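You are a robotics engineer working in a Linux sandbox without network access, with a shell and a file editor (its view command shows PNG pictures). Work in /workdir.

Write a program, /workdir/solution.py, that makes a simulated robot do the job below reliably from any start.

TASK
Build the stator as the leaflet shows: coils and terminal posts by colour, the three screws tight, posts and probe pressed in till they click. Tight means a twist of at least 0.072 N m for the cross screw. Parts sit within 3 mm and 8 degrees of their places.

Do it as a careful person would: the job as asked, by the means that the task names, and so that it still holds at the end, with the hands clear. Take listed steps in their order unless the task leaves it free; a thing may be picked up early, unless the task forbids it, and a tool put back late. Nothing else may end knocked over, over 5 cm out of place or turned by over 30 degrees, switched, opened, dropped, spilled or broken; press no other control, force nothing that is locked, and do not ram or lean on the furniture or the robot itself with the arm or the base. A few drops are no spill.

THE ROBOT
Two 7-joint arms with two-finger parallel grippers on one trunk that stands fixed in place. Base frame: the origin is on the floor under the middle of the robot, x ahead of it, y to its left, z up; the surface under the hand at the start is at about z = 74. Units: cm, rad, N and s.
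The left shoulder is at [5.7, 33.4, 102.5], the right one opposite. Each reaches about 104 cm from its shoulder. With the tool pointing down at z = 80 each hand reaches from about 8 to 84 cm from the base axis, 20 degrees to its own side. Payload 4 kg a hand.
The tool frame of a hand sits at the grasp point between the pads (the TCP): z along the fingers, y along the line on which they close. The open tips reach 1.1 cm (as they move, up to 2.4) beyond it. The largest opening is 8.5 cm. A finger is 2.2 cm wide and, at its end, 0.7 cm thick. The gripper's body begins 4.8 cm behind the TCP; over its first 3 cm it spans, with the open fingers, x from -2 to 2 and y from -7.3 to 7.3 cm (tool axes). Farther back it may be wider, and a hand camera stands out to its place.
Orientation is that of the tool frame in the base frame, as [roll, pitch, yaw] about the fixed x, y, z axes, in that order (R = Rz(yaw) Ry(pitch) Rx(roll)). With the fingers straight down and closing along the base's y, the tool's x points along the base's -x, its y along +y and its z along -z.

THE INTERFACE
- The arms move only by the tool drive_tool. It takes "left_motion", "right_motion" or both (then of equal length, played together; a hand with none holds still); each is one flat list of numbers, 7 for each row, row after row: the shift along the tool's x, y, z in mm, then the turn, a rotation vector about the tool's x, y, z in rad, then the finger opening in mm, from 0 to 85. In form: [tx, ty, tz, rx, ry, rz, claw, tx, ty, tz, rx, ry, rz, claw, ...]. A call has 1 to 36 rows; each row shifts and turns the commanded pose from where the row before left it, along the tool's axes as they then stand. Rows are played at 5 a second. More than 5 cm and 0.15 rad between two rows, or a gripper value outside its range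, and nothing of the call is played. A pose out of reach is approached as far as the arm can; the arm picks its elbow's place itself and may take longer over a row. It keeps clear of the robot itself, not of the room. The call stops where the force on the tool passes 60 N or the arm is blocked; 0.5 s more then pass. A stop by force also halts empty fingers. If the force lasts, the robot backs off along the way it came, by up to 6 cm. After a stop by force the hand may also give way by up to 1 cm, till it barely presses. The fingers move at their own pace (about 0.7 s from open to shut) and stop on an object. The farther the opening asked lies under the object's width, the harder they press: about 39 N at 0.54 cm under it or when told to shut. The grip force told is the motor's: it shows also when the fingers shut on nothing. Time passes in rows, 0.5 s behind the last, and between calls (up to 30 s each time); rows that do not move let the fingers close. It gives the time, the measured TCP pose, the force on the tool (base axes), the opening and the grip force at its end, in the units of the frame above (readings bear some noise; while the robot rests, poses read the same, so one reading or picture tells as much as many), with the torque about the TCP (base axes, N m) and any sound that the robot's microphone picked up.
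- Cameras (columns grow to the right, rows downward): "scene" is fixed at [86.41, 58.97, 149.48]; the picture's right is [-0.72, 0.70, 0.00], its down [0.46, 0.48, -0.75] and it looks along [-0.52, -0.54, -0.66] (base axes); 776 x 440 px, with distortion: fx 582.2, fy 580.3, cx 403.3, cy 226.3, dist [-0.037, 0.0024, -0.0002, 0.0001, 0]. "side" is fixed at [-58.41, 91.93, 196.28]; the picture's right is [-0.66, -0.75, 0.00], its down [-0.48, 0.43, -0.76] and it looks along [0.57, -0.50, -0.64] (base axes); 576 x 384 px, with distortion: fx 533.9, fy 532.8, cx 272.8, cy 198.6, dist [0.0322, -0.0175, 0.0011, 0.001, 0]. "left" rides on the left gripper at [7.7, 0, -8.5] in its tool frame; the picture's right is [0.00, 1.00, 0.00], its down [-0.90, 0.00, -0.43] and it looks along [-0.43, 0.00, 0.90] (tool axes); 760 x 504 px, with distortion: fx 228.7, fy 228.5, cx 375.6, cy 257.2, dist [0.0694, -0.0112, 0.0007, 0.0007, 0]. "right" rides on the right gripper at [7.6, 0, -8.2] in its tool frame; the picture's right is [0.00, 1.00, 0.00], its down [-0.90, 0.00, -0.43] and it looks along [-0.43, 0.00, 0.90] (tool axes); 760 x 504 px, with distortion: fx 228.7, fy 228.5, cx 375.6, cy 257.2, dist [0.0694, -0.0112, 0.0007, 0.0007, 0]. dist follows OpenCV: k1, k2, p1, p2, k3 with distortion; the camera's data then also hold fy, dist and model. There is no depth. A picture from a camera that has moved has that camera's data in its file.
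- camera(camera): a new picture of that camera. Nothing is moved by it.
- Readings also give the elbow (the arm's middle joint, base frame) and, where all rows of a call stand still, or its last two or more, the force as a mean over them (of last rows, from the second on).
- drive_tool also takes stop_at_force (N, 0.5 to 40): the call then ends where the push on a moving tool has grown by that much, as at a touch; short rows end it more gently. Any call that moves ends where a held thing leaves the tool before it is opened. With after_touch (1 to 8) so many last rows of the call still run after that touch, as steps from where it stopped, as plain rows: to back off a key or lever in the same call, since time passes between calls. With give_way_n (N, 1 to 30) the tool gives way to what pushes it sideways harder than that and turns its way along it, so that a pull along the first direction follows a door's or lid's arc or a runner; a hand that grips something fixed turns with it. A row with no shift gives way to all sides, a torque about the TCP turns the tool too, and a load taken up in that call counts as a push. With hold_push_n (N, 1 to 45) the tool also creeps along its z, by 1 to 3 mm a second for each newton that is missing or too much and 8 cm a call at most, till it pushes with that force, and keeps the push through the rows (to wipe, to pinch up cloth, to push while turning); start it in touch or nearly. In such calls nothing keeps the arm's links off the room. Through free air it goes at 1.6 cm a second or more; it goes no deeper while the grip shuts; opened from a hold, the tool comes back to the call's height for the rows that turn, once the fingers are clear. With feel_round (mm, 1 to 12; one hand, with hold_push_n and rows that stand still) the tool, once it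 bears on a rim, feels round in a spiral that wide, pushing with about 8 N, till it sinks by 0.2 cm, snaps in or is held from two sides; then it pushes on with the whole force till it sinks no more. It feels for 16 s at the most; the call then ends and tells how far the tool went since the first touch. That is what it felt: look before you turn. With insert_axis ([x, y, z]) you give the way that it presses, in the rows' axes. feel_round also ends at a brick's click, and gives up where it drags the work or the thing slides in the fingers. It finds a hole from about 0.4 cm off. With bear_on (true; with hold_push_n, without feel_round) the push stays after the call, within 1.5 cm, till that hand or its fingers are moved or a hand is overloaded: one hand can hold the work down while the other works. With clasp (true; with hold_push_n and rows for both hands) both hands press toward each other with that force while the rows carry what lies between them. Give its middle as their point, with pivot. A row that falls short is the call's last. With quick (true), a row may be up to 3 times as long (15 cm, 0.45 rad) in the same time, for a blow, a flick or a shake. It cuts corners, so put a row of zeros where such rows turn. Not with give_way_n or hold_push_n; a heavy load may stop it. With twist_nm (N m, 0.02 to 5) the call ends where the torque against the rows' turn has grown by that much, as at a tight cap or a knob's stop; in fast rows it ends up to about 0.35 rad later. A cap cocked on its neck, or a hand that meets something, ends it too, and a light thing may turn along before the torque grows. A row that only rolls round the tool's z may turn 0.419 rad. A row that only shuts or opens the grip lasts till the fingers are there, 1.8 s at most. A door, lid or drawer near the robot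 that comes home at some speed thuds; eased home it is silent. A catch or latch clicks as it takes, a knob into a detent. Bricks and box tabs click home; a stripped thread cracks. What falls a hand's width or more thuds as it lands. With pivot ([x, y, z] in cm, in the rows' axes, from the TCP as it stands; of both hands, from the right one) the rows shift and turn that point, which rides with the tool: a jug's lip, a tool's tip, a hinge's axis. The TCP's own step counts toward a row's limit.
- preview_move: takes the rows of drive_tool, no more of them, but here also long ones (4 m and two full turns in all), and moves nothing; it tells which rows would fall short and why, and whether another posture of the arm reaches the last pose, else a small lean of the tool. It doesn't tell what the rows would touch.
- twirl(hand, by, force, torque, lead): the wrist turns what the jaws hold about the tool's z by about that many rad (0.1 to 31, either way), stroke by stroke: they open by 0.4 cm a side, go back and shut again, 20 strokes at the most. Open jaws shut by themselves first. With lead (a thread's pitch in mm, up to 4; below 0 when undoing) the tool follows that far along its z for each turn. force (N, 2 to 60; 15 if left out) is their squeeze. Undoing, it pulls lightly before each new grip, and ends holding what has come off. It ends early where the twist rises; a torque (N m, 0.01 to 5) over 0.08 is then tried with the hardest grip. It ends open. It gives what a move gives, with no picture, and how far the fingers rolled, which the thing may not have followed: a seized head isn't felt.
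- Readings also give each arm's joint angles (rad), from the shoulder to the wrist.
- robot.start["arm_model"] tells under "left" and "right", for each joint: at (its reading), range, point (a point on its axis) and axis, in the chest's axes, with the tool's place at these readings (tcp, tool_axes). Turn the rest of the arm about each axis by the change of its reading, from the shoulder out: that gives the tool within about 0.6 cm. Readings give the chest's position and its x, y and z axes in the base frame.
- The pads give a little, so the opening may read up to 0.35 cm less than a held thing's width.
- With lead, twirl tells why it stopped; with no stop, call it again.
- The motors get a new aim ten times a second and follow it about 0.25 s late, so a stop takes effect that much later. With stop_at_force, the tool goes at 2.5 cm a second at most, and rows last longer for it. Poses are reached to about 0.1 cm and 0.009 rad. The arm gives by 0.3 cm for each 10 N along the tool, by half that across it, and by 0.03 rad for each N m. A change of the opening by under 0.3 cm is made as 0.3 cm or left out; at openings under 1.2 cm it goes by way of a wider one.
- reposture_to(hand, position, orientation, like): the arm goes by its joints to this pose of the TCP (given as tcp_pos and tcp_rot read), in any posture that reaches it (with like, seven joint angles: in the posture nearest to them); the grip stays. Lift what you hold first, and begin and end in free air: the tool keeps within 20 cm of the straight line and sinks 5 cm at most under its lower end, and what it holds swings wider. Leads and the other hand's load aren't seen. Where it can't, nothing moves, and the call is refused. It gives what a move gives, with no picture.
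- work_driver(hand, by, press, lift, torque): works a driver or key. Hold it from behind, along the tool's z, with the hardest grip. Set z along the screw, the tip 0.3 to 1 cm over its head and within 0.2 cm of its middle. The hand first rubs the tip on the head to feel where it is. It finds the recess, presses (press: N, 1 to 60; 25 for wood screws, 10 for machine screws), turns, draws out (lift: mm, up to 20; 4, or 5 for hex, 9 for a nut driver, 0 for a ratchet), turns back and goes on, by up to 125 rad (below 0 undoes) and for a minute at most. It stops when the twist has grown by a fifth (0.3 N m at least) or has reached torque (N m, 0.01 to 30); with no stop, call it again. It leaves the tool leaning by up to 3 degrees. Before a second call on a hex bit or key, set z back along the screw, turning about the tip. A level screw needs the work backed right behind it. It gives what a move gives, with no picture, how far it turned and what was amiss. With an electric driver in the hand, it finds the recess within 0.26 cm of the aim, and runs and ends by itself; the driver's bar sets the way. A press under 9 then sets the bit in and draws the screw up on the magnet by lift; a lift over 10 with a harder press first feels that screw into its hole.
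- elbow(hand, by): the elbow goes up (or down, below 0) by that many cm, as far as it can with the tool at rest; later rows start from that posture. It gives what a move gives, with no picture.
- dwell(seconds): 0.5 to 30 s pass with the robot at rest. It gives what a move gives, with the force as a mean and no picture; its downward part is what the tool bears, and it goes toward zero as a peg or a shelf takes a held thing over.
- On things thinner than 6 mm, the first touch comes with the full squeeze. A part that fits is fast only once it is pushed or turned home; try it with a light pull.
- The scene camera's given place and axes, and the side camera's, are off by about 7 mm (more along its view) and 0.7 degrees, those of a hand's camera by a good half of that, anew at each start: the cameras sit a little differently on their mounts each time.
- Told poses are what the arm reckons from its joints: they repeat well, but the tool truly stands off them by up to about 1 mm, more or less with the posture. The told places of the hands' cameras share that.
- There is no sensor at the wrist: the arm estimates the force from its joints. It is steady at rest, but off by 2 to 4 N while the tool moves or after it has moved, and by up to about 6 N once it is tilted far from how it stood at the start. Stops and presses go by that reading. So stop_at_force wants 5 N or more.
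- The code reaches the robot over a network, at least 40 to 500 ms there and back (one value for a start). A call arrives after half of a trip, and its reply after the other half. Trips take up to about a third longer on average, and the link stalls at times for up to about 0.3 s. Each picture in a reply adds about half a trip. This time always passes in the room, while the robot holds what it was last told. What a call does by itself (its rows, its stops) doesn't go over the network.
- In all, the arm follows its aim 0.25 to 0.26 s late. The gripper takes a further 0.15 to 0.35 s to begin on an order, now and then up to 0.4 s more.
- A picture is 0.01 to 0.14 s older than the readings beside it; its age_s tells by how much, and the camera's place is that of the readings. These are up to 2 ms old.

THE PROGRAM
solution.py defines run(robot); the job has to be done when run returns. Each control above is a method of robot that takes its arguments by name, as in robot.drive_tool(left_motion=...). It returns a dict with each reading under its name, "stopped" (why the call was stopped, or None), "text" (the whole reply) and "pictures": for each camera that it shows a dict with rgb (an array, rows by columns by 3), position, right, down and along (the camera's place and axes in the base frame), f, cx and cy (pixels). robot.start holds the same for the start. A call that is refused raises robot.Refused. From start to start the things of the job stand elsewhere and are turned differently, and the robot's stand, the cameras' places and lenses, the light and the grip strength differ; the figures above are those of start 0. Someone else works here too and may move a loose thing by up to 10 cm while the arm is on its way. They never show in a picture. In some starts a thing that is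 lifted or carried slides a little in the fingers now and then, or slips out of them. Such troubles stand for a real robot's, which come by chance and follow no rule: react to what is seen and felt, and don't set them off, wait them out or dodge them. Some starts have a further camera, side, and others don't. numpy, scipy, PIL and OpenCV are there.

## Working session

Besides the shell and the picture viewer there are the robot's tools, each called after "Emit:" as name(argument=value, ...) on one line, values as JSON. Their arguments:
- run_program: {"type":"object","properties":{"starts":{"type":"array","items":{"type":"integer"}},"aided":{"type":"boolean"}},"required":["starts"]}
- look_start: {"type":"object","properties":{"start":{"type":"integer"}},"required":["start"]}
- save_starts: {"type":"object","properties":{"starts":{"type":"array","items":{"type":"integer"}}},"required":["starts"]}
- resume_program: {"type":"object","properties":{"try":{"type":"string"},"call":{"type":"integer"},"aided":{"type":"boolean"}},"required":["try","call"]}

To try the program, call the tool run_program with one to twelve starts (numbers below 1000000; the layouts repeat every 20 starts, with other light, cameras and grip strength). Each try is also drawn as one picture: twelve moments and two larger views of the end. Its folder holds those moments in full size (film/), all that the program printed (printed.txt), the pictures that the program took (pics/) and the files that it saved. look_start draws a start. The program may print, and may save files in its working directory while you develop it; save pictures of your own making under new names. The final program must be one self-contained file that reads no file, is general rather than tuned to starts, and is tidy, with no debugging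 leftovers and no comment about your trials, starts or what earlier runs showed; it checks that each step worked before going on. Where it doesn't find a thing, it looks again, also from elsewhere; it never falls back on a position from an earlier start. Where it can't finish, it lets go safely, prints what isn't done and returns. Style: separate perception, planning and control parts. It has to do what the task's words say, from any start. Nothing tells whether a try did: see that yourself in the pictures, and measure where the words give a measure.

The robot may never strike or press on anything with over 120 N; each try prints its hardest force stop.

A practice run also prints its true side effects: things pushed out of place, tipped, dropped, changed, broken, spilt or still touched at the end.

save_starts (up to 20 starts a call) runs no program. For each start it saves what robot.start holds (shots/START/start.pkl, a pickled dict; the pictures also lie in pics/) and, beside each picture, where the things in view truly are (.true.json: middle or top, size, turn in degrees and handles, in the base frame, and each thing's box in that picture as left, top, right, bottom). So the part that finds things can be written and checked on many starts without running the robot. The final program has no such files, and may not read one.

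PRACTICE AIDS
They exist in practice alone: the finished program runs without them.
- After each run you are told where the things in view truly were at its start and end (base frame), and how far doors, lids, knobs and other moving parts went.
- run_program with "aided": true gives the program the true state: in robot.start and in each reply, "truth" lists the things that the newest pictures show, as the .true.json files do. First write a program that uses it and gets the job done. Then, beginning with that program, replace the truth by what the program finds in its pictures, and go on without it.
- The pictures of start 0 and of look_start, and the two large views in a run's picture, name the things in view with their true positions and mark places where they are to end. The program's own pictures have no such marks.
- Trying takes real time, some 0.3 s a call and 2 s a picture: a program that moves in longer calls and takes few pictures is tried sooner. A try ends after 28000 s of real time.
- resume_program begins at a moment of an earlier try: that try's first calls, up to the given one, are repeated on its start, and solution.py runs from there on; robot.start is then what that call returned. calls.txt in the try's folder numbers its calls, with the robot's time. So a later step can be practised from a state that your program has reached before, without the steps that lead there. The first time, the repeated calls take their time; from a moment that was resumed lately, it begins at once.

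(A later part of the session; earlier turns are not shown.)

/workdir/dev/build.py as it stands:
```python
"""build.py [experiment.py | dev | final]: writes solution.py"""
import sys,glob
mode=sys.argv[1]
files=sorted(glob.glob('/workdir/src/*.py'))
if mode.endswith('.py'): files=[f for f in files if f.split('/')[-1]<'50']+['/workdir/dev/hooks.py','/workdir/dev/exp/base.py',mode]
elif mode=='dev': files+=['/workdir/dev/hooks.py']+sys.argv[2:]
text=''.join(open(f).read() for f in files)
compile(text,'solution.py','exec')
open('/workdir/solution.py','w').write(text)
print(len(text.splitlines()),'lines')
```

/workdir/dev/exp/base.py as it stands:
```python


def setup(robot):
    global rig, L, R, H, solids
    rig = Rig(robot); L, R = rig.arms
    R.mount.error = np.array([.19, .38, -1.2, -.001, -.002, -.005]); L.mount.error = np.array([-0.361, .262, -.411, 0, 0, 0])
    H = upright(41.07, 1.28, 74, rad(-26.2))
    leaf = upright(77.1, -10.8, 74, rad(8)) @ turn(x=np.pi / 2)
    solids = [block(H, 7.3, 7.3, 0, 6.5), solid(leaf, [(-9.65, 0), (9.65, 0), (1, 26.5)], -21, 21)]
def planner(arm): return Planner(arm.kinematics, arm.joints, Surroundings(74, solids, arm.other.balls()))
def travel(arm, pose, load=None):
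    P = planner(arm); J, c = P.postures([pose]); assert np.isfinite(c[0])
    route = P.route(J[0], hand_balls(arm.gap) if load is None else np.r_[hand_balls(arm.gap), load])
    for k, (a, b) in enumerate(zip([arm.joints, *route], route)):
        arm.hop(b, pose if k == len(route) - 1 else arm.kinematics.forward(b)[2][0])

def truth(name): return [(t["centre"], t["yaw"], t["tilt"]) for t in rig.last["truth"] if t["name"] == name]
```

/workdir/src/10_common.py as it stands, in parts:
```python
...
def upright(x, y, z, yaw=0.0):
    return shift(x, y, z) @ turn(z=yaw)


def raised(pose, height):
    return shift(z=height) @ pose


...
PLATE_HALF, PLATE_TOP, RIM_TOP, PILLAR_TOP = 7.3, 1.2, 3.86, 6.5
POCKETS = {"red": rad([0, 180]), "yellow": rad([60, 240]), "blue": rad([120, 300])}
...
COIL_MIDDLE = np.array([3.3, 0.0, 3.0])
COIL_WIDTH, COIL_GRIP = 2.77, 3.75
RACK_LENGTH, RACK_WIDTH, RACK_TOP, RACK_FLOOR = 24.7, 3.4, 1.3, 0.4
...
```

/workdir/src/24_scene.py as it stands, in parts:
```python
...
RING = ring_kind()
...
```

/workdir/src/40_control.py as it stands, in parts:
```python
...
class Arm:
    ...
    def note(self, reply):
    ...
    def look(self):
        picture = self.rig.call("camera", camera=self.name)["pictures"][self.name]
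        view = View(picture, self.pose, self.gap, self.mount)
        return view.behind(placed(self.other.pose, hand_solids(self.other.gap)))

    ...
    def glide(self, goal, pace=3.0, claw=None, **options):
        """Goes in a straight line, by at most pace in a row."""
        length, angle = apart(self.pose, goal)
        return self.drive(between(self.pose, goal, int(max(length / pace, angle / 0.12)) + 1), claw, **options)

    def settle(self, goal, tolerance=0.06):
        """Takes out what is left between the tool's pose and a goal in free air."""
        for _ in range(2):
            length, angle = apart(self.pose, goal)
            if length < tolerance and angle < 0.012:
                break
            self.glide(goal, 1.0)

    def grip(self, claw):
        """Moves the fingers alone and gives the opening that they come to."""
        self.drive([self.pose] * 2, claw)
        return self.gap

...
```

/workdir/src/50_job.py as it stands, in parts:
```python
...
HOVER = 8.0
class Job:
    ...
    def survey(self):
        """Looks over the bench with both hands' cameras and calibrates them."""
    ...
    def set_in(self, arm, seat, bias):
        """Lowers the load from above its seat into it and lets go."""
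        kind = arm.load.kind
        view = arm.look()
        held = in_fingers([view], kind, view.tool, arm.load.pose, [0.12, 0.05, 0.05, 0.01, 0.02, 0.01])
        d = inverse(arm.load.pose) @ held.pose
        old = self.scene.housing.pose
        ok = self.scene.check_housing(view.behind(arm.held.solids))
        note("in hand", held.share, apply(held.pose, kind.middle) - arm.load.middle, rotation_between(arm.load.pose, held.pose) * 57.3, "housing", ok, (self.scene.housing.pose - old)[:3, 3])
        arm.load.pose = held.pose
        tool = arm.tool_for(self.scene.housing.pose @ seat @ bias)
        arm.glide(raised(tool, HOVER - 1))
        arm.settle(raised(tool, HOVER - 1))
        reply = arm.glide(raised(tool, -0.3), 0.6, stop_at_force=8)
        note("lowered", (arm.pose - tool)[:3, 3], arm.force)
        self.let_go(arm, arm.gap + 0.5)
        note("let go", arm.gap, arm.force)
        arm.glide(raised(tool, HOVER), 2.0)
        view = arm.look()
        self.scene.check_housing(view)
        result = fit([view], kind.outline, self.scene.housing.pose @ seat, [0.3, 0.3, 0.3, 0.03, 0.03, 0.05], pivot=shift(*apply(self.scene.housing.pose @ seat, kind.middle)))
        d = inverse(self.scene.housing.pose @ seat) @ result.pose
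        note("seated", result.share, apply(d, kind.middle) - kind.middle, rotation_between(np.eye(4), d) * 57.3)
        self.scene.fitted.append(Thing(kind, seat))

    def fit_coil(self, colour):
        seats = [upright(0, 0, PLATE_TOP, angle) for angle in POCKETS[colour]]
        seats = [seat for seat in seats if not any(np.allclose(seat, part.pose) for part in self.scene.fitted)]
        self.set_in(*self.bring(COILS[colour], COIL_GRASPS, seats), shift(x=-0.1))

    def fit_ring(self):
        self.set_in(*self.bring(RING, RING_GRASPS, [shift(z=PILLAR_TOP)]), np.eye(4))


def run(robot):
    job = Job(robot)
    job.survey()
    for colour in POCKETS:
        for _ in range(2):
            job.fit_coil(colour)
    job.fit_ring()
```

```bash
cd /workdir/runs; for s in 0 3 16; do echo "== $s"; cut -c1-260 022_start$s/log.txt; done; tail -8 022_start3/calls.txt; tail -8 022_start16/calls.txt
```

```text
== 0
[30 t=100 v11] calibrated right [ 0.21  0.34 -1.24 -0.   -0.   -0.  ] [41.09  1.31 74.01] -26.331285903139488 3
[37 t=120 v14] calibrated left [-0.37  0.17 -0.54 -0.01  0.   -0.  ] [41.    1.28 74.11] -26.191430045206392 3
[40 t=126 v15] pick red coil left [48.33 30.86 77.12] 0.88 [0.19 0.01]
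[45 t=134 v15] gripped 2.79 [0.05 0.02 0.09] [ 0.4 -2.   0.4]
[49 t=140 v16] in hand 0.7533740831921983 [ 0.04  0.04 -0.01] [-0.22  0.01  0.21] housing True [-0.01 -0.02  0.1 ]
[52 t=145 v16]    drive_tool: stopped in row 13 (left hand): the force on the tool changed by as much as was asked | 
[52 t=145 v16] lowered [0.1  0.04 0.06] [ 1.6  0.3 -1.3]
[53 t=147 v16] let go 3.33 [ 0.8 -1.6  0.8]
[55 t=148 v17] seated 0.7747465882982526 [-0.1   0.05  0.04] [-0.65  0.11 -0.94]
[60 t=164 v18] pick red coil right [33.67 17.31 77.12] 0.93 [0.27 0.02]
[64 t=172 v18] gripped 2.79 [0.01 0.06 0.01] [1.3 0.1 0.5]
[68 t=183 v19] in hand 0.793815439743 [0.08 0.01 0.03] [ 0.06 -0.05  0.23] housing True [ 0.13  0.06 -0.12]
[71 t=188 v19] lowered [0.03 0.03 0.1 ] [-0.8 -0.3  4.4]
[72 t=190 v19] let go 3.33 [ 0.7  0.9 -0.2]
[74 t=191 v20] seated 0.9191855663781637 [-0.11 -0.06  0.17] [-0.16  0.1  -0.33]
[77 t=196 v21] pick yellow coil right [42.6  20.51 77.11] 0.98 [0.19 0.12]
[81 t=203 v21] gripped 2.79 [-0.    0.02  0.01] [0.2 0.3 0.6]
[84 t=208 v22] in hand 0.7831456184387208 [-0.01 -0.    0.01] [ 0.44 -0.01 -0.27] housing True [ 0.02  0.01 -0.03]
[86 t=213 v22]    drive_tool: stopped in row 13 (right hand): the force on the tool changed by as much as was asked | 
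[86 t=213 v22] lowered [0.02 0.05 0.16] [ 0.7  1.4 -2.6]
[87 t=214 v22] let go 3.33 [ 0.8  1.3 -0.7]
[89 t=216 v23] seated 0.8179144838354091 [-0.01 -0.04  0.17] [0.24 0.31 0.62]
[93 t=227 v24] pick yellow coil left [57.81 25.62 77.12] 0.77 [0.39 0.04]
[98 t=235 v24] gripped 2.79 [-0.04  0.03  0.01] [ 0.3 -1.1  0.9]
[102 t=240 v25] in hand 0.6837335614763068 [-0.03  0.05 -0.01] [-0.14  0.19 -0.17] housing True [-0.13 -0.06  0.1 ]
[105 t=246 v25]    drive_tool: stopped in row 13 (left hand): the force on the tool changed by as much as was asked | 
[105 t=246 v25] lowered [ 0.02 -0.07  0.1 ] [ 0.5 -3.3 -0.4]
[106 t=247 v25] let go 3.37 [ 0.9 -2.8  0.9]
[108 t=248 v26] seated 0.5574360543554956 [-0.07  0.16  0.15] [-0.68 -0.1   1.09]
[113 t=260 v27] pick blue coil right [33.81 27.37 77.11] 0.95 [0.25 0.01]
[118 t=268 v27] gripped 2.79 [0.   0.03 0.05] [ 0.3 -0.4 -1.8]
[122 t=276 v28] in hand 0.596896752682361 [0.04 0.   0.03] [ 0.63 -0.08  0.08] housing True [ 0.08  0.05 -0.07]
[126 t=283 v28]    drive_tool: stopped in row 13 (right hand): the force on the tool changed by as much as was asked | 
[126 t=283 v28] lowered [0.02 0.01 0.18] [ 1.1  1.3 -1.7]
[127 t=284 v28] let go 3.33 [1.9 0.7 0.1]
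[129 t=286 v29] seated 0.8694538472772955 [-0.09 -0.07  0.23] [-0.34  0.43 -0.09]
[133 t=295 v30] pick blue coil left [33.43 44.41 77.12] 0.94 [0.18 0.01]
[138 t=303 v30] gripped 2.79 [0.03 0.09 0.03] [ 1.5 -0.7  0.8]
[142 t=314 v31] in hand 0.5867957594630483 [ 0.02  0.03 -0.  ] [-0.1  -0.01 -0.28] housing True [-0.1  -0.03  0.1 ]
[146 t=321 v31]    drive_tool: stopped in row 13 (left hand): the force on the tool changed by as much as was asked | 
[146 t=321 v31] lowered [ 0.03 -0.06  0.1 ] [ 0.7 -2.1 -0.1]
[147 t=322 v31] let go 3.33 [ 1.  -1.   0.5]
[149 t=324 v32] seated 0.7839216787736494 [-0.09 -0.02  0.17] [ 0.34  0.34 -0.19]
[152 t=328 v33] pick ring left [ 32.9  -24.65  74.11] 0.89 [0.22 0.  ]
[156 t=335 v33] gripped 1.87 [-0.01 -0.    0.06] [ 1.7 -0.8  0.8]
[159 t=340 v34] in hand 0.7459301682038572 [-0.05  0.02 -0.01] [ 0.46 -0.5  -0.5 ] housing True [-0.04 -0.    0.01]
[162 t=346 v34]    drive_tool: stopped in row 13 (left hand): the force on the tool changed by as much as was asked | 
[162 t=346 v34] lowered [-0.15  0.08  0.88] [-0.1  0.5  1.9]
[163 t=347 v34] let go 2.45 [ 0.1 -0.4  1.3]
[165 t=348 v35] seated 0.7942641258872157 [ 0.04  0.1  -0.08] [-0.08  0.46 -0.44]
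== 3
[30 t=115 v11] calibrated right [ 0.2  -0.21  0.79 -0.01 -0.    0.  ] [41.96 -9.06 74.06] -143.80669927461253 3
[37 t=135 v14] calibrated left [ 0.17 -0.   -0.03 -0.    0.    0.  ] [41.87 -9.09 74.11] -143.436398927454 3
[40 t=143 v15] pick red coil left [37.58  5.93 77.13] 0.98 [0.3  0.02]
[44 t=151 v15] gripped 2.81 [ 0.04 -0.01 -0.01] [ 0.2  0.3 -0.2]
[48 t=156 v16] in hand 0.7580793782856389 [ 0.08  0.02 -0.01] [-0.28  0.09  0.12] housing True [-0.02 -0.01  0.04]
[52 t=164 v16]    drive_tool: stopped in row 13 (left hand): the force on the tool changed by as much as was asked | 
[52 t=164 v16] lowered [ 0.02 -0.12  0.07] [ 0.   1.  -2.4]
[53 t=165 v16] let go 3.31 [ 1.7  0.6 -1.2]
[55 t=166 v17] seated 0.8945649005554535 [-0.    0.11  0.19] [0.15 0.18 0.76]
[58 t=176 v18] pick red coil left [53.   37.55 77.12] 0.92 [0.31 0.01]
[63 t=185 v18] gripped 2.77 [-0.05 -0.12  0.02] [-0.2  0.4 -0.2]
[65 t=189 v18]    reposture_to: stopped (left hand): the held thing left the tool | heard: thud
== 16
[30 t=114 v11] calibrated right [-0.25  0.37  0.28 -0.    0.01 -0.  ] [67.53 -2.99 74.08] -68.40663454576479 3
[37 t=136 v14] calibrated left [ 0.07  0.34 -0.25 -0.    0.    0.  ] [67.4  -3.13 74.18] -68.52416921966955 3
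[40 t=143 v15] pick red coil left [69.14 32.52 77.18] 0.81 [0.19 0.01]
[45 t=153 v15] gripped 2.75 [-0.04 -0.02 -0.04] [-1.4  0.2  0.4]
[47 t=157 v15]    reposture_to: stopped (left hand): the held thing left the tool | 
58 176.4 s camera
59 177.6 s drive_tool
60 181.1 s drive_tool
61 182.0 s drive_tool
62 182.9 s drive_tool
63 184.9 s drive_tool
64 186.6 s drive_tool
65 189.1 s reposture_to
40 143.0 s camera
41 144.6 s drive_tool
42 148.3 s drive_tool
43 149.5 s drive_tool
44 150.6 s drive_tool
45 153.0 s drive_tool
46 154.9 s drive_tool
47 156.6 s reposture_to
```

View /workdir/runs/022_start3/film.png

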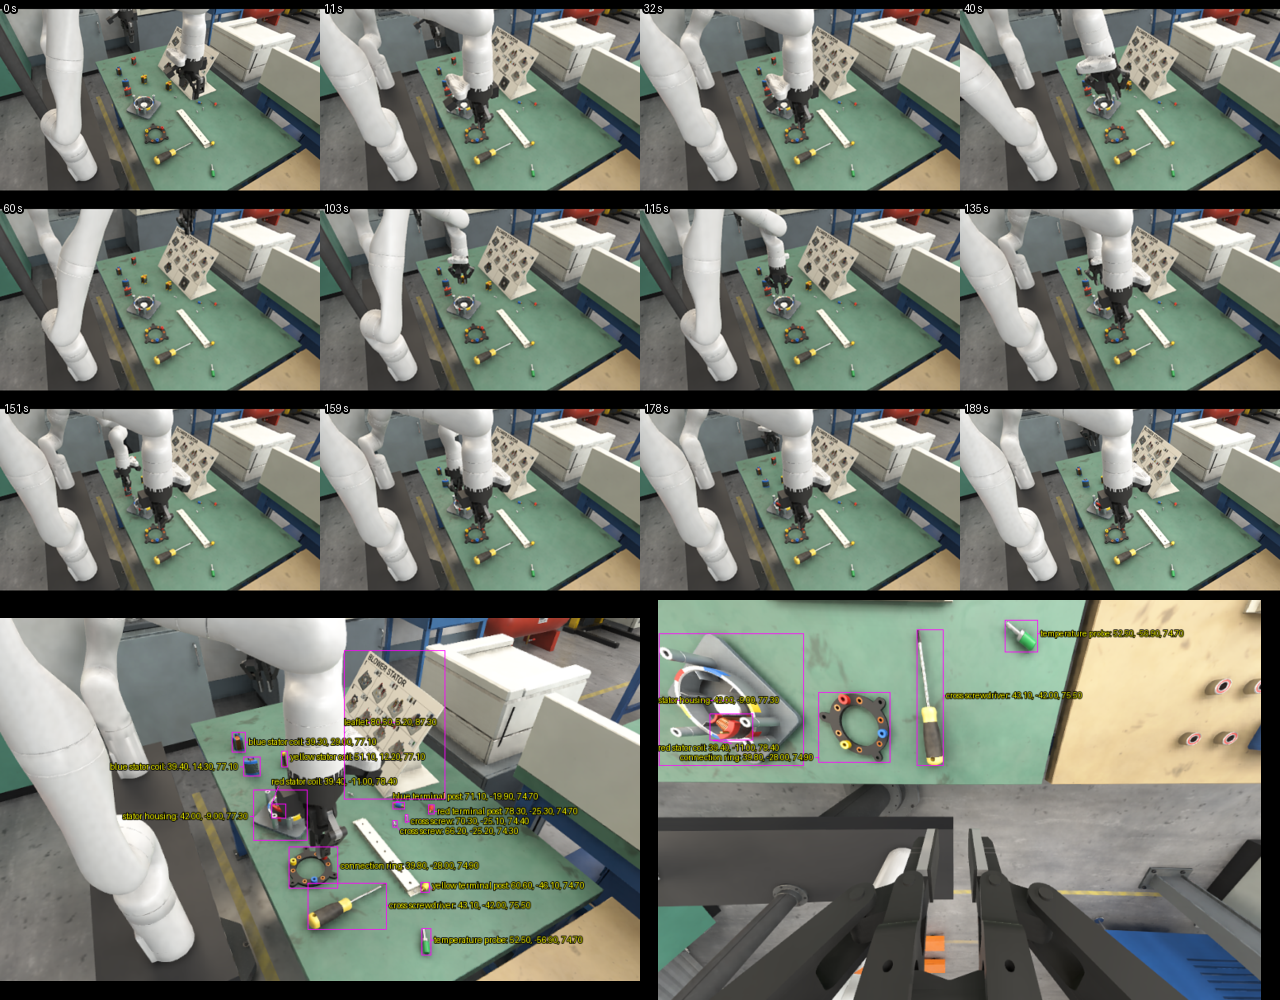

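```bash
cd /workdir; python - <<'E'
p='/workdir/src/10_common.py';s=open(p).read()
s=s.replace("COIL_WIDTH, COIL_GRIP = 2.77, 3.75","COIL_WIDTH, COIL_GRIP, COIL_SEAT = 2.77, 2.85, 1.3")
open(p,'w').write(s)
p='/workdir/src/50_job.py';s=open(p).read()
s=s.replace("upright(0, 0, PLATE_TOP, angle)","upright(0, 0, COIL_SEAT, angle)")
s=s.replace('''        arm.settle(raised(tool, HOVER - 1))
        reply = arm.glide(raised(tool, -0.3), 0.6, stop_at_force=8)
''','''        if kind is RING:
            arm.glide(raised(tool, 1.6), 1.5)
            arm.settle(raised(tool, 1.6))
        else:
            arm.settle(raised(tool, HOVER - 1))
        reply = arm.glide(raised(tool, -0.3), 0.6 if kind is not RING else .25, stop_at_force=8)
''')
old=s[s.index("def run(robot):"):]
new='''def run(robot):
    job = Job(robot)
    job.survey()
    for colour in [*POCKETS, "ring"]:
        for _ in range(1 if colour == "ring" else 2):
            try:
                job.fit_ring() if colour == "ring" else job.fit_coil(colour)
            except Setback as e:
                note("SETBACK", e)
                for arm in job.rig.arms:
                    if arm.load:
                        note("at", arm.pose[:3, 3], arm.gap)
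                        arm.load = None
                        arm.grip(7)
                        arm.glide(raised(arm.pose, 6))
                        arm.look()
'''
s=s.replace(old,new)
open(p,'w').write(s)
E
python dev/build.py dev
```

```text
1816 lines
```

Emit:
run_program(starts=[3,16,1,2,4,5,6,7,14,19])

```text
start 3: the program ran to its end; ended at 353 s after 159 calls; force stops 0; side effects: none; picture: runs/023_start3/film.png
truly, at the start (base frame, cm): stator housing middle [42.0, -9.0, 77.3], turned -144.0 degrees; red stator coil middle [37.7, 6.1, 77.1], turned -89.0 degrees; yellow stator coil middle [51.1, 12.2, 77.1], turned 91.0 degrees; blue stator coil middle [39.3, 29.0, 77.1], turned 16.0 degrees; red stator coil middle [53.0, 37.6, 77.1], turned -47.0 degrees; yellow stator coil middle [61.9, -0.8, 77.1], turned 97.0 degrees; blue stator coil middle [39.4, 14.3, 77.1], turned -110.0 degrees; connection ring middle [39.8, -28.0, 74.9], turned 166.0 degrees; cross screw middle [61.6, -9.0, 74.3], turned 47.0 degrees; cross screw middle [66.2, -25.2, 74.3], turned 9.0 degrees; cross screw middle [70.3, -25.1, 74.4], turned -124.0 degrees; red terminal post middle [78.3, -25.3, 74.7], turned -142.0 degrees; yellow terminal post middle [60.6, -46.1, 74.7], turned -52.0 degrees; blue terminal post middle [71.1, -19.9, 74.7], turned -54.0 degrees; temperature probe middle [52.5, -56.9, 74.7], turned -120.0 degrees; cross screwdriver middle [43.1, -42.0, 75.5], turned 5.0 degrees
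truly, at the end (base frame, cm): stator housing middle [42.0, -9.0, 77.3], turned -144.0 degrees; red stator coil middle [39.4, -10.9, 78.4], turned -145.0 degrees; yellow stator coil middle [41.6, -5.8, 78.4], turned 98.0 degrees; blue stator coil middle [32.3, 33.4, 75.4], turned 54.0 degrees; red stator coil middle [44.6, -7.2, 78.4], turned 37.0 degrees; yellow stator coil middle [62.0, -0.9, 77.1], turned 87.0 degrees; blue stator coil middle [39.0, -7.8, 78.4], turned 156.0 degrees; connection ring middle [41.4, -8.3, 81.5], turned -144.0 degrees; cross screw middle [61.6, -9.0, 74.3], turned 47.0 degrees; cross screw middle [66.2, -25.2, 74.3], turned 9.0 degrees; cross screw middle [70.3, -25.1, 74.4], turned -124.0 degrees; red terminal post middle [78.3, -25.3, 74.7], turned -142.0 degrees; yellow terminal post middle [60.6, -46.1, 74.7], turned -52.0 degrees; blue terminal post middle [71.1, -19.9, 74.7], turned -54.0 degrees; temperature probe middle [52.5, -56.9, 74.7], turned -120.0 degrees; cross screwdriver middle [43.1, -42.0, 75.5], turned 5.0 degrees

start 16: the program ran to its end; ended at 475 s after 200 calls; force stops 0; side effects: none; picture: runs/023_start16/film.png
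truly, at the start (base frame, cm): stator housing middle [67.6, -3.0, 77.3], turned -69.0 degrees; red stator coil middle [48.9, 2.6, 77.1], turned 75.0 degrees; yellow stator coil middle [50.0, 26.3, 77.1], turned -164.0 degrees; blue stator coil middle [58.9, 36.0, 77.1], turned 87.0 degrees; red stator coil middle [69.3, 32.6, 77.1], turned -166.0 degrees; yellow stator coil middle [58.5, 13.7, 77.1], turned 46.0 degrees; blue stator coil middle [43.4, 27.4, 77.1], turned -158.0 degrees; connection ring middle [47.7, -20.2, 74.9], turned 168.0 degrees; cross screw middle [53.8, -3.2, 74.3], turned -140.0 degrees; cross screw middle [60.4, -18.1, 74.3], turned -122.0 degrees; cross screw middle [63.0, -25.0, 74.3], turned 115.0 degrees; red terminal post middle [62.0, -32.8, 74.7], turned -160.0 degrees; yellow terminal post middle [57.5, -31.9, 74.7], turned -80.0 degrees; blue terminal post middle [76.8, -29.2, 74.7], turned -160.0 degrees; temperature probe middle [57.7, -25.4, 74.7], turned -180.0 degrees; cross screwdriver middle [50.4, -41.0, 75.5], turned -14.0 degrees
truly, at the end (base frame, cm): stator housing middle [67.6, -3.0, 77.3], turned -69.0 degrees; red stator coil middle [68.8, -6.1, 78.4], turned -69.0 degrees; yellow stator coil middle [70.8, -3.6, 78.4], turned -9.0 degrees; blue stator coil middle [45.5, 5.0, 77.1], turned 90.0 degrees; red stator coil middle [66.5, 0.1, 78.4], turned 109.0 degrees; yellow stator coil middle [64.1, -1.6, 79.6], turned 173.0 degrees; blue stator coil middle [65.7, -5.6, 79.4], turned -131.0 degrees; connection ring middle [66.9, -3.4, 82.5], turned -69.0 degrees; cross screw middle [53.8, -3.2, 74.3], turned -140.0 degrees; cross screw middle [60.4, -18.1, 74.3], turned -122.0 degrees; cross screw middle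 [63.0, -25.0, 74.3], turned 115.0 degrees; red terminal post middle [62.0, -32.8, 74.7], turned -160.0 degrees; yellow terminal post middle [57.5, -31.9, 74.7], turned -80.0 degrees; blue terminal post middle [76.8, -29.2, 74.7], turned -160.0 degrees; temperature probe middle [57.7, -25.4, 74.7], turned -180.0 degrees; leaflet middle [93.2, 3.7, 87.3], turned -82.0 degrees

start 1: the program ran to its end; ended at 331 s after 163 calls; force stops 0; side effects: none; picture: runs/023_start1/film.png
truly, at the start (base frame, cm): stator housing middle [57.5, 10.5, 77.3], turned 82.0 degrees; red stator coil middle [37.7, 19.1, 77.1], turned 167.0 degrees; yellow stator coil middle [67.7, 33.3, 77.1], turned -82.0 degrees; blue stator coil middle [39.4, 36.8, 77.1], turned 17.0 degrees; red stator coil middle [65.8, 40.9, 77.1], turned 110.0 degrees; yellow stator coil middle [56.0, 25.1, 77.1], turned -18.0 degrees; blue stator coil middle [51.1, 31.7, 77.1], turned 61.0 degrees; connection ring middle [41.8, -8.2, 74.9], turned 16.0 degrees; cross screw middle [57.1, -10.6, 74.4], turned -111.0 degrees; cross screw middle [57.5, -17.2, 74.3], turned -54.0 degrees; cross screw middle [69.6, -24.9, 74.3], turned 50.0 degrees; red terminal post middle [63.0, -30.2, 76.1], turned -139.0 degrees; yellow terminal post middle [75.5, -25.0, 74.7], turned 152.0 degrees; blue terminal post middle [68.0, -31.6, 74.7], turned 118.0 degrees; temperature probe middle [55.2, -36.3, 74.7], turned 60.0 degrees; cross screwdriver middle [47.8, -27.3, 75.5], turned -1.0 degrees
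truly, at the end (base frame, cm): stator housing middle [57.5, 10.5, 77.3], turned 82.0 degrees; red stator coil middle [57.1, 7.3, 78.4], turned -99.0 degrees; yellow stator coil middle [60.1, 8.5, 78.4], turned -38.0 degrees; blue stator coil middle [54.5, 9.2, 78.4], turned -158.0 degrees; red stator coil middle [57.9, 13.7, 78.4], turned 81.0 degrees; yellow stator coil middle [54.9, 12.5, 78.4], turned 142.0 degrees; blue stator coil middle [60.4, 11.7, 78.4], turned 22.0 degrees; connection ring middle [58.4, 10.3, 81.5], turned 83.0 degrees; cross screw middle [57.1, -10.6, 74.4], turned -111.0 degrees; cross screw middle [57.5, -17.2, 74.3], turned -54.0 degrees; cross screw middle [69.6, -24.9, 74.3], turned 50.0 degrees; red terminal post middle [63.0, -30.2, 76.1], turned -139.0 degrees; yellow terminal post middle [75.5, -25.0, 74.7], turned 152.0 degrees; blue terminal post middle [68.0, -31.6, 74.7], turned 118.0 degrees; temperature probe middle [55.2, -36.3, 74.7], turned 60.0 degrees; leaflet middle [83.7, -0.2, 87.3], turned -89.0 degrees

start 2: the program ran to its end; ended at 395 s after 164 calls; force stops 0; side effects: none; picture: runs/023_start2/film.png
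truly, at the start (base frame, cm): stator housing middle [58.1, 13.2, 77.3], turned 52.0 degrees; red stator coil middle [34.9, 8.4, 77.1], turned 18.0 degrees; yellow stator coil middle [55.1, 31.2, 77.1], turned 124.0 degrees; blue stator coil middle [33.1, 26.6, 77.1], turned -19.0 degrees; red stator coil middle [50.7, 39.2, 77.1], turned -38.0 degrees; yellow stator coil middle [43.4, 26.2, 77.1], turned 154.0 degrees; blue stator coil middle [32.5, 37.1, 77.1], turned -10.0 degrees; connection ring middle [43.0, -15.0, 74.9], turned 8.0 degrees; cross screw middle [63.8, 0.3, 74.3], turned 172.0 degrees; cross screw middle [52.7, -0.6, 74.3], turned 13.0 degrees; cross screw middle [67.6, -11.4, 74.3], turned 71.0 degrees; red terminal post middle [68.8, -16.9, 74.7], turned -3.0 degrees; yellow terminal post middle [52.9, -14.7, 74.7], turned 159.0 degrees; blue terminal post middle [62.9, -16.7, 74.7], turned 149.0 degrees; temperature probe middle [69.3, -27.8, 74.7], turned -88.0 degrees; cross screwdriver middle [41.0, -30.3, 75.5], turned 19.0 degrees
truly, at the end (base frame, cm): stator housing middle [58.1, 13.2, 77.3], turned 52.0 degrees; red stator coil middle [60.1, 15.7, 78.4], turned 53.0 degrees; yellow stator coil middle [56.9, 16.2, 78.4], turned 111.0 degrees; blue stator coil middle [54.8, 13.7, 78.4], turned 173.0 degrees; red stator coil middle [56.1, 10.7, 78.4], turned -130.0 degrees; yellow stator coil middle [59.4, 10.3, 78.4], turned -68.0 degrees; blue stator coil middle [61.3, 12.8, 78.4], turned -10.0 degrees; connection ring middle [58.8, 12.7, 81.5], turned 52.0 degrees; cross screw middle [63.8, 0.3, 74.3], turned 172.0 degrees; cross screw middle [52.7, -0.6, 74.3], turned 13.0 degrees; cross screw middle [67.6, -11.4, 74.3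], turned 71.0 degrees; red terminal post middle [68.8, -16.9, 74.7], turned -3.0 degrees; yellow terminal post middle [52.9, -14.7, 74.7], turned 159.0 degrees; blue terminal post middle [62.9, -16.7, 74.7], turned 149.0 degrees; temperature probe middle [69.3, -27.8, 74.7], turned -88.0 degrees; leaflet middle [83.3, 3.6, 87.3], turned -91.0 degrees

start 4: the program ran to its end; ended at 351 s after 172 calls; force stops 0; side effects: none; picture: runs/023_start4/film.png
truly, at the start (base frame, cm): stator housing middle [34.0, 9.2, 77.3], turned 179.0 degrees; red stator coil middle [38.6, 28.3, 77.1], turned 100.0 degrees; yellow stator coil middle [52.5, 20.2, 77.1], turned 53.0 degrees; blue stator coil middle [34.3, 35.7, 77.1], turned 140.0 degrees; red stator coil middle [49.4, 34.7, 77.1], turned -53.0 degrees; yellow stator coil middle [50.7, 12.4, 77.1], turned -73.0 degrees; blue stator coil middle [27.9, 23.2, 77.1], turned 156.0 degrees; connection ring middle [31.3, -20.8, 74.9], turned 10.0 degrees; cross screw middle [45.9, 0.3, 74.3], turned 18.0 degrees; cross screw middle [48.8, 1.4, 74.3], turned -111.0 degrees; cross screw middle [53.1, -23.3, 74.3], turned -134.0 degrees; red terminal post middle [59.8, -24.3, 74.7], turned -73.0 degrees; yellow terminal post middle [41.5, -22.1, 74.7], turned -96.0 degrees; blue terminal post middle [59.2, -19.2, 74.7], turned -87.0 degrees; temperature probe middle [61.2, -34.0, 74.7], turned -58.0 degrees; leaflet middle [72.7, 8.6, 87.3], turned -96.0 degrees
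truly, at the end (base frame, cm): stator housing middle [34.0, 9.2, 77.3], turned 179.0 degrees; red stator coil middle [37.3, 9.1, 78.4], turned -2.0 degrees; yellow stator coil middle [35.6, 12.0, 78.4], turned 58.0 degrees; blue stator coil middle [35.6, 6.4, 78.4], turned -61.0 degrees; red stator coil middle [30.8, 9.2, 78.4], turned 179.0 degrees; yellow stator coil middle [32.4, 6.5, 78.4], turned -121.0 degrees; blue stator coil middle [32.5, 12.1, 78.4], turned 116.0 degrees; connection ring middle [31.5, -19.6, 74.9], turned 5.0 degrees; cross screw middle [45.9, 0.3, 74.3], turned 18.0 degrees; cross screw middle [48.8, 1.4, 74.3], turned -111.0 degrees; cross screw middle [53.1, -23.3, 74.3], turned -134.0 degrees; red terminal post middle [59.8, -24.3, 74.7], turned -73.0 degrees; yellow terminal post middle [41.5, -22.1, 74.7], turned -96.0 degrees; blue terminal post middle [59.2, -19.2, 74.7], turned -87.0 degrees; temperature probe middle [61.2, -34.0, 74.7], turned -58.0 degrees; cross screwdriver middle [32.7, -31.9, 75.5], turned -2.0 degrees

start 5: the program ran to its end; ended at 328 s after 156 calls; force stops 0; side effects: none; picture: runs/023_start5/film.png
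truly, at the start (base frame, cm): stator housing middle [56.9, 2.3, 77.3], turned 29.0 degrees; red stator coil middle [57.0, 19.0, 77.1], turned -44.0 degrees; yellow stator coil middle [49.6, 25.1, 77.1], turned -163.0 degrees; blue stator coil middle [48.6, 48.9, 77.1], turned -6.0 degrees; red stator coil middle [55.1, 31.8, 77.1], turned -13.0 degrees; yellow stator coil middle [74.1, 16.4, 77.1], turned 114.0 degrees; blue stator coil middle [51.0, 38.3, 77.1], turned 108.0 degrees; connection ring middle [52.5, -18.8, 74.9], turned 10.0 degrees; cross screw middle [70.1, 3.5, 74.3], turned -8.0 degrees; cross screw middle [70.8, -5.4, 74.3], turned 178.0 degrees; cross screw middle [81.4, -17.2, 74.4], turned 174.0 degrees; red terminal post middle [82.5, -21.8, 74.7], turned 19.0 degrees; yellow terminal post middle [74.5, -26.4, 74.7], turned 104.0 degrees; blue terminal post middle [62.5, -17.6, 74.7], turned 35.0 degrees; temperature probe middle [83.0, -32.3, 74.7], turned -19.0 degrees; cross screwdriver middle [52.2, -34.7, 75.5], turned 1.0 degrees
truly, at the end (base frame, cm): stator housing middle [56.9, 2.3, 77.3], turned 29.0 degrees; red stator coil middle [54.1, 0.7, 78.4], turned -151.0 degrees; yellow stator coil middle [56.9, -0.9, 78.4], turned -92.0 degrees; blue stator coil middle [59.7, 0.7, 78.4], turned -32.0 degrees; red stator coil middle [59.7, 3.8, 78.4], turned 29.0 degrees; yellow stator coil middle [56.9, 5.6, 78.4], turned 89.0 degrees; blue stator coil middle [54.1, 3.9, 78.4], turned 150.0 degrees; connection ring middle [57.3, 1.5, 81.5], turned 29.0 degrees; cross screw middle [70.1, 3.5, 74.3], turned -8.0 degrees; cross screw middle [70.8, -5.4, 74.3], turned 178.0 degrees; cross screw middle [81.4, -17.2, 74.4], turned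 174.0 degrees; red terminal post middle [82.5, -21.8, 74.7], turned 19.0 degrees; yellow terminal post middle [74.5, -26.4, 74.7], turned 104.0 degrees; blue terminal post middle [62.5, -17.6, 74.7], turned 35.0 degrees; temperature probe middle [83.0, -32.3, 74.7], turned -19.0 degrees; cross screwdriver middle [52.2, -34.7, 75.5], turned 1.0 degrees

start 6: the program ran to its end; ended at 329 s after 155 calls; force stops 0; side effects: none; picture: runs/023_start6/film.png
truly, at the start (base frame, cm): stator housing middle [68.7, 7.7, 77.3], turned -114.0 degrees; red stator coil middle [45.2, 15.4, 77.1], turned -122.0 degrees; yellow stator coil middle [68.7, 31.9, 77.1], turned 3.0 degrees; blue stator coil middle [48.0, 27.1, 77.1], turned -102.0 degrees; red stator coil middle [59.5, 33.2, 77.1], turned 26.0 degrees; yellow stator coil middle [54.2, 23.7, 77.1], turned 89.0 degrees; blue stator coil middle [55.1, 17.6, 77.1], turned 171.0 degrees; connection ring middle [50.4, -12.8, 74.9], turned 39.0 degrees; cross screw middle [71.4, -6.9, 74.3], turned -52.0 degrees; cross screw middle [73.9, -10.0, 74.4], turned 29.0 degrees; cross screw middle [68.0, -19.4, 75.4], turned -90.0 degrees; red terminal post middle [76.5, -27.1, 74.7], turned -163.0 degrees; yellow terminal post middle [83.2, -35.9, 74.7], turned 13.0 degrees; blue terminal post middle [77.3, -13.9, 74.7], turned -3.0 degrees; temperature probe middle [76.9, -32.6, 74.7], turned 25.0 degrees; cross screwdriver middle [53.9, -33.2, 75.5], turned -30.0 degrees
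truly, at the end (base frame, cm): stator housing middle [68.7, 7.7, 77.3], turned -114.0 degrees; red stator coil middle [67.5, 4.7, 78.4], turned -115.0 degrees; yellow stator coil middle [66.8, 10.3, 78.4], turned 124.0 degrees; blue stator coil middle [72.0, 7.9, 78.4], turned 6.0 degrees; red stator coil middle [70.1, 10.6, 78.4], turned 67.0 degrees; yellow stator coil middle [70.6, 5.0, 78.4], turned -53.0 degrees; blue stator coil middle [65.5, 7.3, 78.4], turned -175.0 degrees; connection ring middle [68.0, 8.0, 81.5], turned -115.0 degrees; cross screw middle [71.4, -6.9, 74.3], turned -52.0 degrees; cross screw middle [73.9, -10.0, 74.4], turned 29.0 degrees; red terminal post middle [76.5, -27.1, 74.7], turned -163.0 degrees; yellow terminal post middle [83.2, -35.9, 74.7], turned 13.0 degrees; blue terminal post middle [77.3, -13.9, 74.7], turned -3.0 degrees; temperature probe middle [76.9, -32.6, 74.7], turned 25.0 degrees; leaflet middle [93.6, -3.9, 87.3], turned -93.0 degrees; cross screwdriver middle [53.9, -33.2, 75.5], turned -30.0 degrees

start 7: the program ran to its end; ended at 311 s after 155 calls; force stops 0; side effects: none; picture: runs/023_start7/film.png
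truly, at the start (base frame, cm): stator housing middle [52.0, 8.3, 77.3], turned -110.0 degrees; red stator coil middle [45.4, 24.1, 77.1], turned -95.0 degrees; yellow stator coil middle [54.5, 32.0, 77.1], turned -86.0 degrees; blue stator coil middle [34.2, 39.7, 77.1], turned -45.0 degrees; red stator coil middle [56.0, 38.6, 77.1], turned 12.0 degrees; yellow stator coil middle [58.2, 21.8, 77.1], turned 103.0 degrees; blue stator coil middle [38.6, 31.6, 77.1], turned 120.0 degrees; connection ring middle [42.6, -15.2, 74.9], turned 166.0 degrees; cross screw middle [60.3, -6.2, 74.3], turned -101.0 degrees; cross screw middle [53.0, -9.0, 74.3], turned 144.0 degrees; cross screw middle [61.9, -20.9, 74.3], turned 12.0 degrees; red terminal post middle [54.2, -26.3, 74.7], turned 165.0 degrees; yellow terminal post middle [73.3, -28.6, 74.7], turned -1.0 degrees; blue terminal post middle [67.6, -23.3, 74.7], turned 110.0 degrees; temperature probe middle [70.2, -34.0, 74.7], turned 89.0 degrees; cross screwdriver middle [47.6, -35.4, 75.5], turned -14.0 degrees
truly, at the end (base frame, cm): stator housing middle [52.0, 8.3, 77.3], turned -110.0 degrees; red stator coil middle [50.9, 5.3, 78.4], turned -108.0 degrees; yellow stator coil middle [54.1, 5.9, 78.4], turned -50.0 degrees; blue stator coil middle [55.2, 8.9, 78.4], turned 9.0 degrees; red stator coil middle [53.1, 11.3, 78.4], turned 70.0 degrees; yellow stator coil middle [50.0, 10.8, 78.4], turned 129.0 degrees; blue stator coil middle [48.8, 7.8, 78.4], turned -172.0 degrees; connection ring middle [51.2, 8.6, 81.5], turned -111.0 degrees; cross screw middle [60.3, -6.2, 74.3], turned -101.0 degrees; cross screw middle [53.0, -9.0, 74.3], turned 144.0 degrees; cross screw middle [61.9, -20.9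, 74.3], turned 12.0 degrees; red terminal post middle [54.2, -26.3, 74.7], turned 165.0 degrees; yellow terminal post middle [73.3, -28.6, 74.7], turned -1.0 degrees; blue terminal post middle [67.6, -23.3, 74.7], turned 110.0 degrees; temperature probe middle [70.2, -34.0, 74.7], turned 89.0 degrees; leaflet middle [79.2, 12.8, 87.3], turned -105.0 degrees

start 14: the program ran to its end; ended at 318 s after 156 calls; force stops 0; side effects: none; picture: runs/023_start14/film.png
truly, at the start (base frame, cm): stator housing middle [35.4, -6.1, 77.3], turned 130.0 degrees; red stator coil middle [29.6, 13.4, 77.1], turned 106.0 degrees; yellow stator coil middle [46.0, 10.5, 77.1], turned 180.0 degrees; blue stator coil middle [40.7, 23.2, 77.1], turned -158.0 degrees; red stator coil middle [48.7, 26.7, 77.1], turned 177.0 degrees; yellow stator coil middle [37.3, 9.0, 77.1], turned 89.0 degrees; blue stator coil middle [34.2, 20.8, 77.1], turned -54.0 degrees; connection ring middle [29.8, -28.0, 74.9], turned -42.0 degrees; cross screw middle [50.9, -6.5, 74.4], turned 14.0 degrees; cross screw middle [55.8, -6.7, 74.3], turned 124.0 degrees; cross screw middle [41.7, -32.0, 74.3], turned -98.0 degrees; red terminal post middle [61.4, -22.3, 74.7], turned 168.0 degrees; yellow terminal post middle [54.0, -37.8, 74.7], turned -179.0 degrees; blue terminal post middle [68.1, -20.0, 74.7], turned -13.0 degrees; temperature probe middle [62.6, -44.1, 74.7], turned -72.0 degrees; leaflet middle [71.5, 5.2, 87.3], turned -89.0 degrees
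truly, at the end (base frame, cm): stator housing middle [35.4, -6.1, 77.3], turned 130.0 degrees; red stator coil middle [37.5, -8.5, 78.4], turned -50.0 degrees; yellow stator coil middle [32.3, -6.6, 78.4], turned -170.0 degrees; blue stator coil middle [36.6, -3.0, 78.4], turned 69.0 degrees; red stator coil middle [33.3, -3.6, 78.4], turned 129.0 degrees; yellow stator coil middle [38.6, -5.5, 78.4], turned 10.0 degrees; blue stator coil middle [34.3, -9.1, 78.4], turned -110.0 degrees; connection ring middle [36.2, -5.7, 82.4], turned 130.0 degrees; cross screw middle [50.9, -6.5, 74.4], turned 14.0 degrees; cross screw middle [55.8, -6.7, 74.3], turned 124.0 degrees; cross screw middle [41.7, -32.0, 74.3], turned -98.0 degrees; red terminal post middle [61.4, -22.3, 74.7], turned 168.0 degrees; yellow terminal post middle [54.0, -37.8, 74.7], turned -179.0 degrees; blue terminal post middle [68.1, -20.0, 74.7], turned -13.0 degrees; temperature probe middle [62.6, -44.1, 74.7], turned -72.0 degrees; cross screwdriver middle [31.3, -44.9, 75.5], turned 3.0 degrees

start 19: the program ran to its end; ended at 312 s after 145 calls; force stops 0; side effects: none; picture: runs/023_start19/film.png
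truly, at the start (base frame, cm): stator housing middle [62.7, 6.9, 77.3], turned -101.0 degrees; red stator coil middle [43.9, 12.2, 77.1], turned -130.0 degrees; yellow stator coil middle [66.0, 23.1, 77.1], turned 44.0 degrees; blue stator coil middle [53.9, 28.6, 77.1], turned 21.0 degrees; red stator coil middle [55.8, 37.8, 77.1], turned -9.0 degrees; yellow stator coil middle [54.0, 18.9, 77.1], turned -105.0 degrees; blue stator coil middle [45.4, 27.6, 77.1], turned 109.0 degrees; connection ring middle [44.0, -17.3, 74.9], turned 69.0 degrees; cross screw middle [52.4, -4.5, 74.3], turned -5.0 degrees; cross screw middle [57.3, -12.2, 74.3], turned -172.0 degrees; cross screw middle [70.6, -11.8, 74.3], turned 72.0 degrees; red terminal post middle [76.0, -15.0, 74.7], turned 173.0 degrees; yellow terminal post middle [81.0, -22.2, 74.7], turned -74.0 degrees; blue terminal post middle [67.8, -20.0, 74.7], turned -87.0 degrees; temperature probe middle [68.3, -36.3, 74.7], turned -51.0 degrees; cross screwdriver middle [45.4, -35.4, 75.5], turned 18.0 degrees
truly, at the end (base frame, cm): stator housing middle [62.7, 6.9, 77.3], turned -101.0 degrees; red stator coil middle [62.1, 3.6, 78.4], turned -100.0 degrees; yellow stator coil middle [59.7, 8.1, 79.3], turned 139.0 degrees; blue stator coil middle [65.7, 8.0, 78.4], turned 20.0 degrees; red stator coil middle [63.4, 10.0, 78.4], turned 81.0 degrees; yellow stator coil middle [54.0, 18.9, 77.1], turned -105.0 degrees; blue stator coil middle [60.0, 4.8, 80.7], turned -170.0 degrees; connection ring middle [62.4, 7.3, 83.9], turned -102.0 degrees; cross screw middle [52.4, -4.5, 74.3], turned -5.0 degrees; cross screw middle [57.3, -12.2, 74.3], turned -172.0 degrees; cross screw middle [70.6, -11.8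, 74.3], turned 72.0 degrees; red terminal post middle [76.0, -15.0, 74.7], turned 173.0 degrees; yellow terminal post middle [81.0, -22.2, 74.7], turned -74.0 degrees; blue terminal post middle [67.8, -20.0, 74.7], turned -87.0 degrees; temperature probe middle [68.3, -36.3, 74.7], turned -51.0 degrees; leaflet middle [85.0, 11.9, 87.3], turned -86.0 degrees
```

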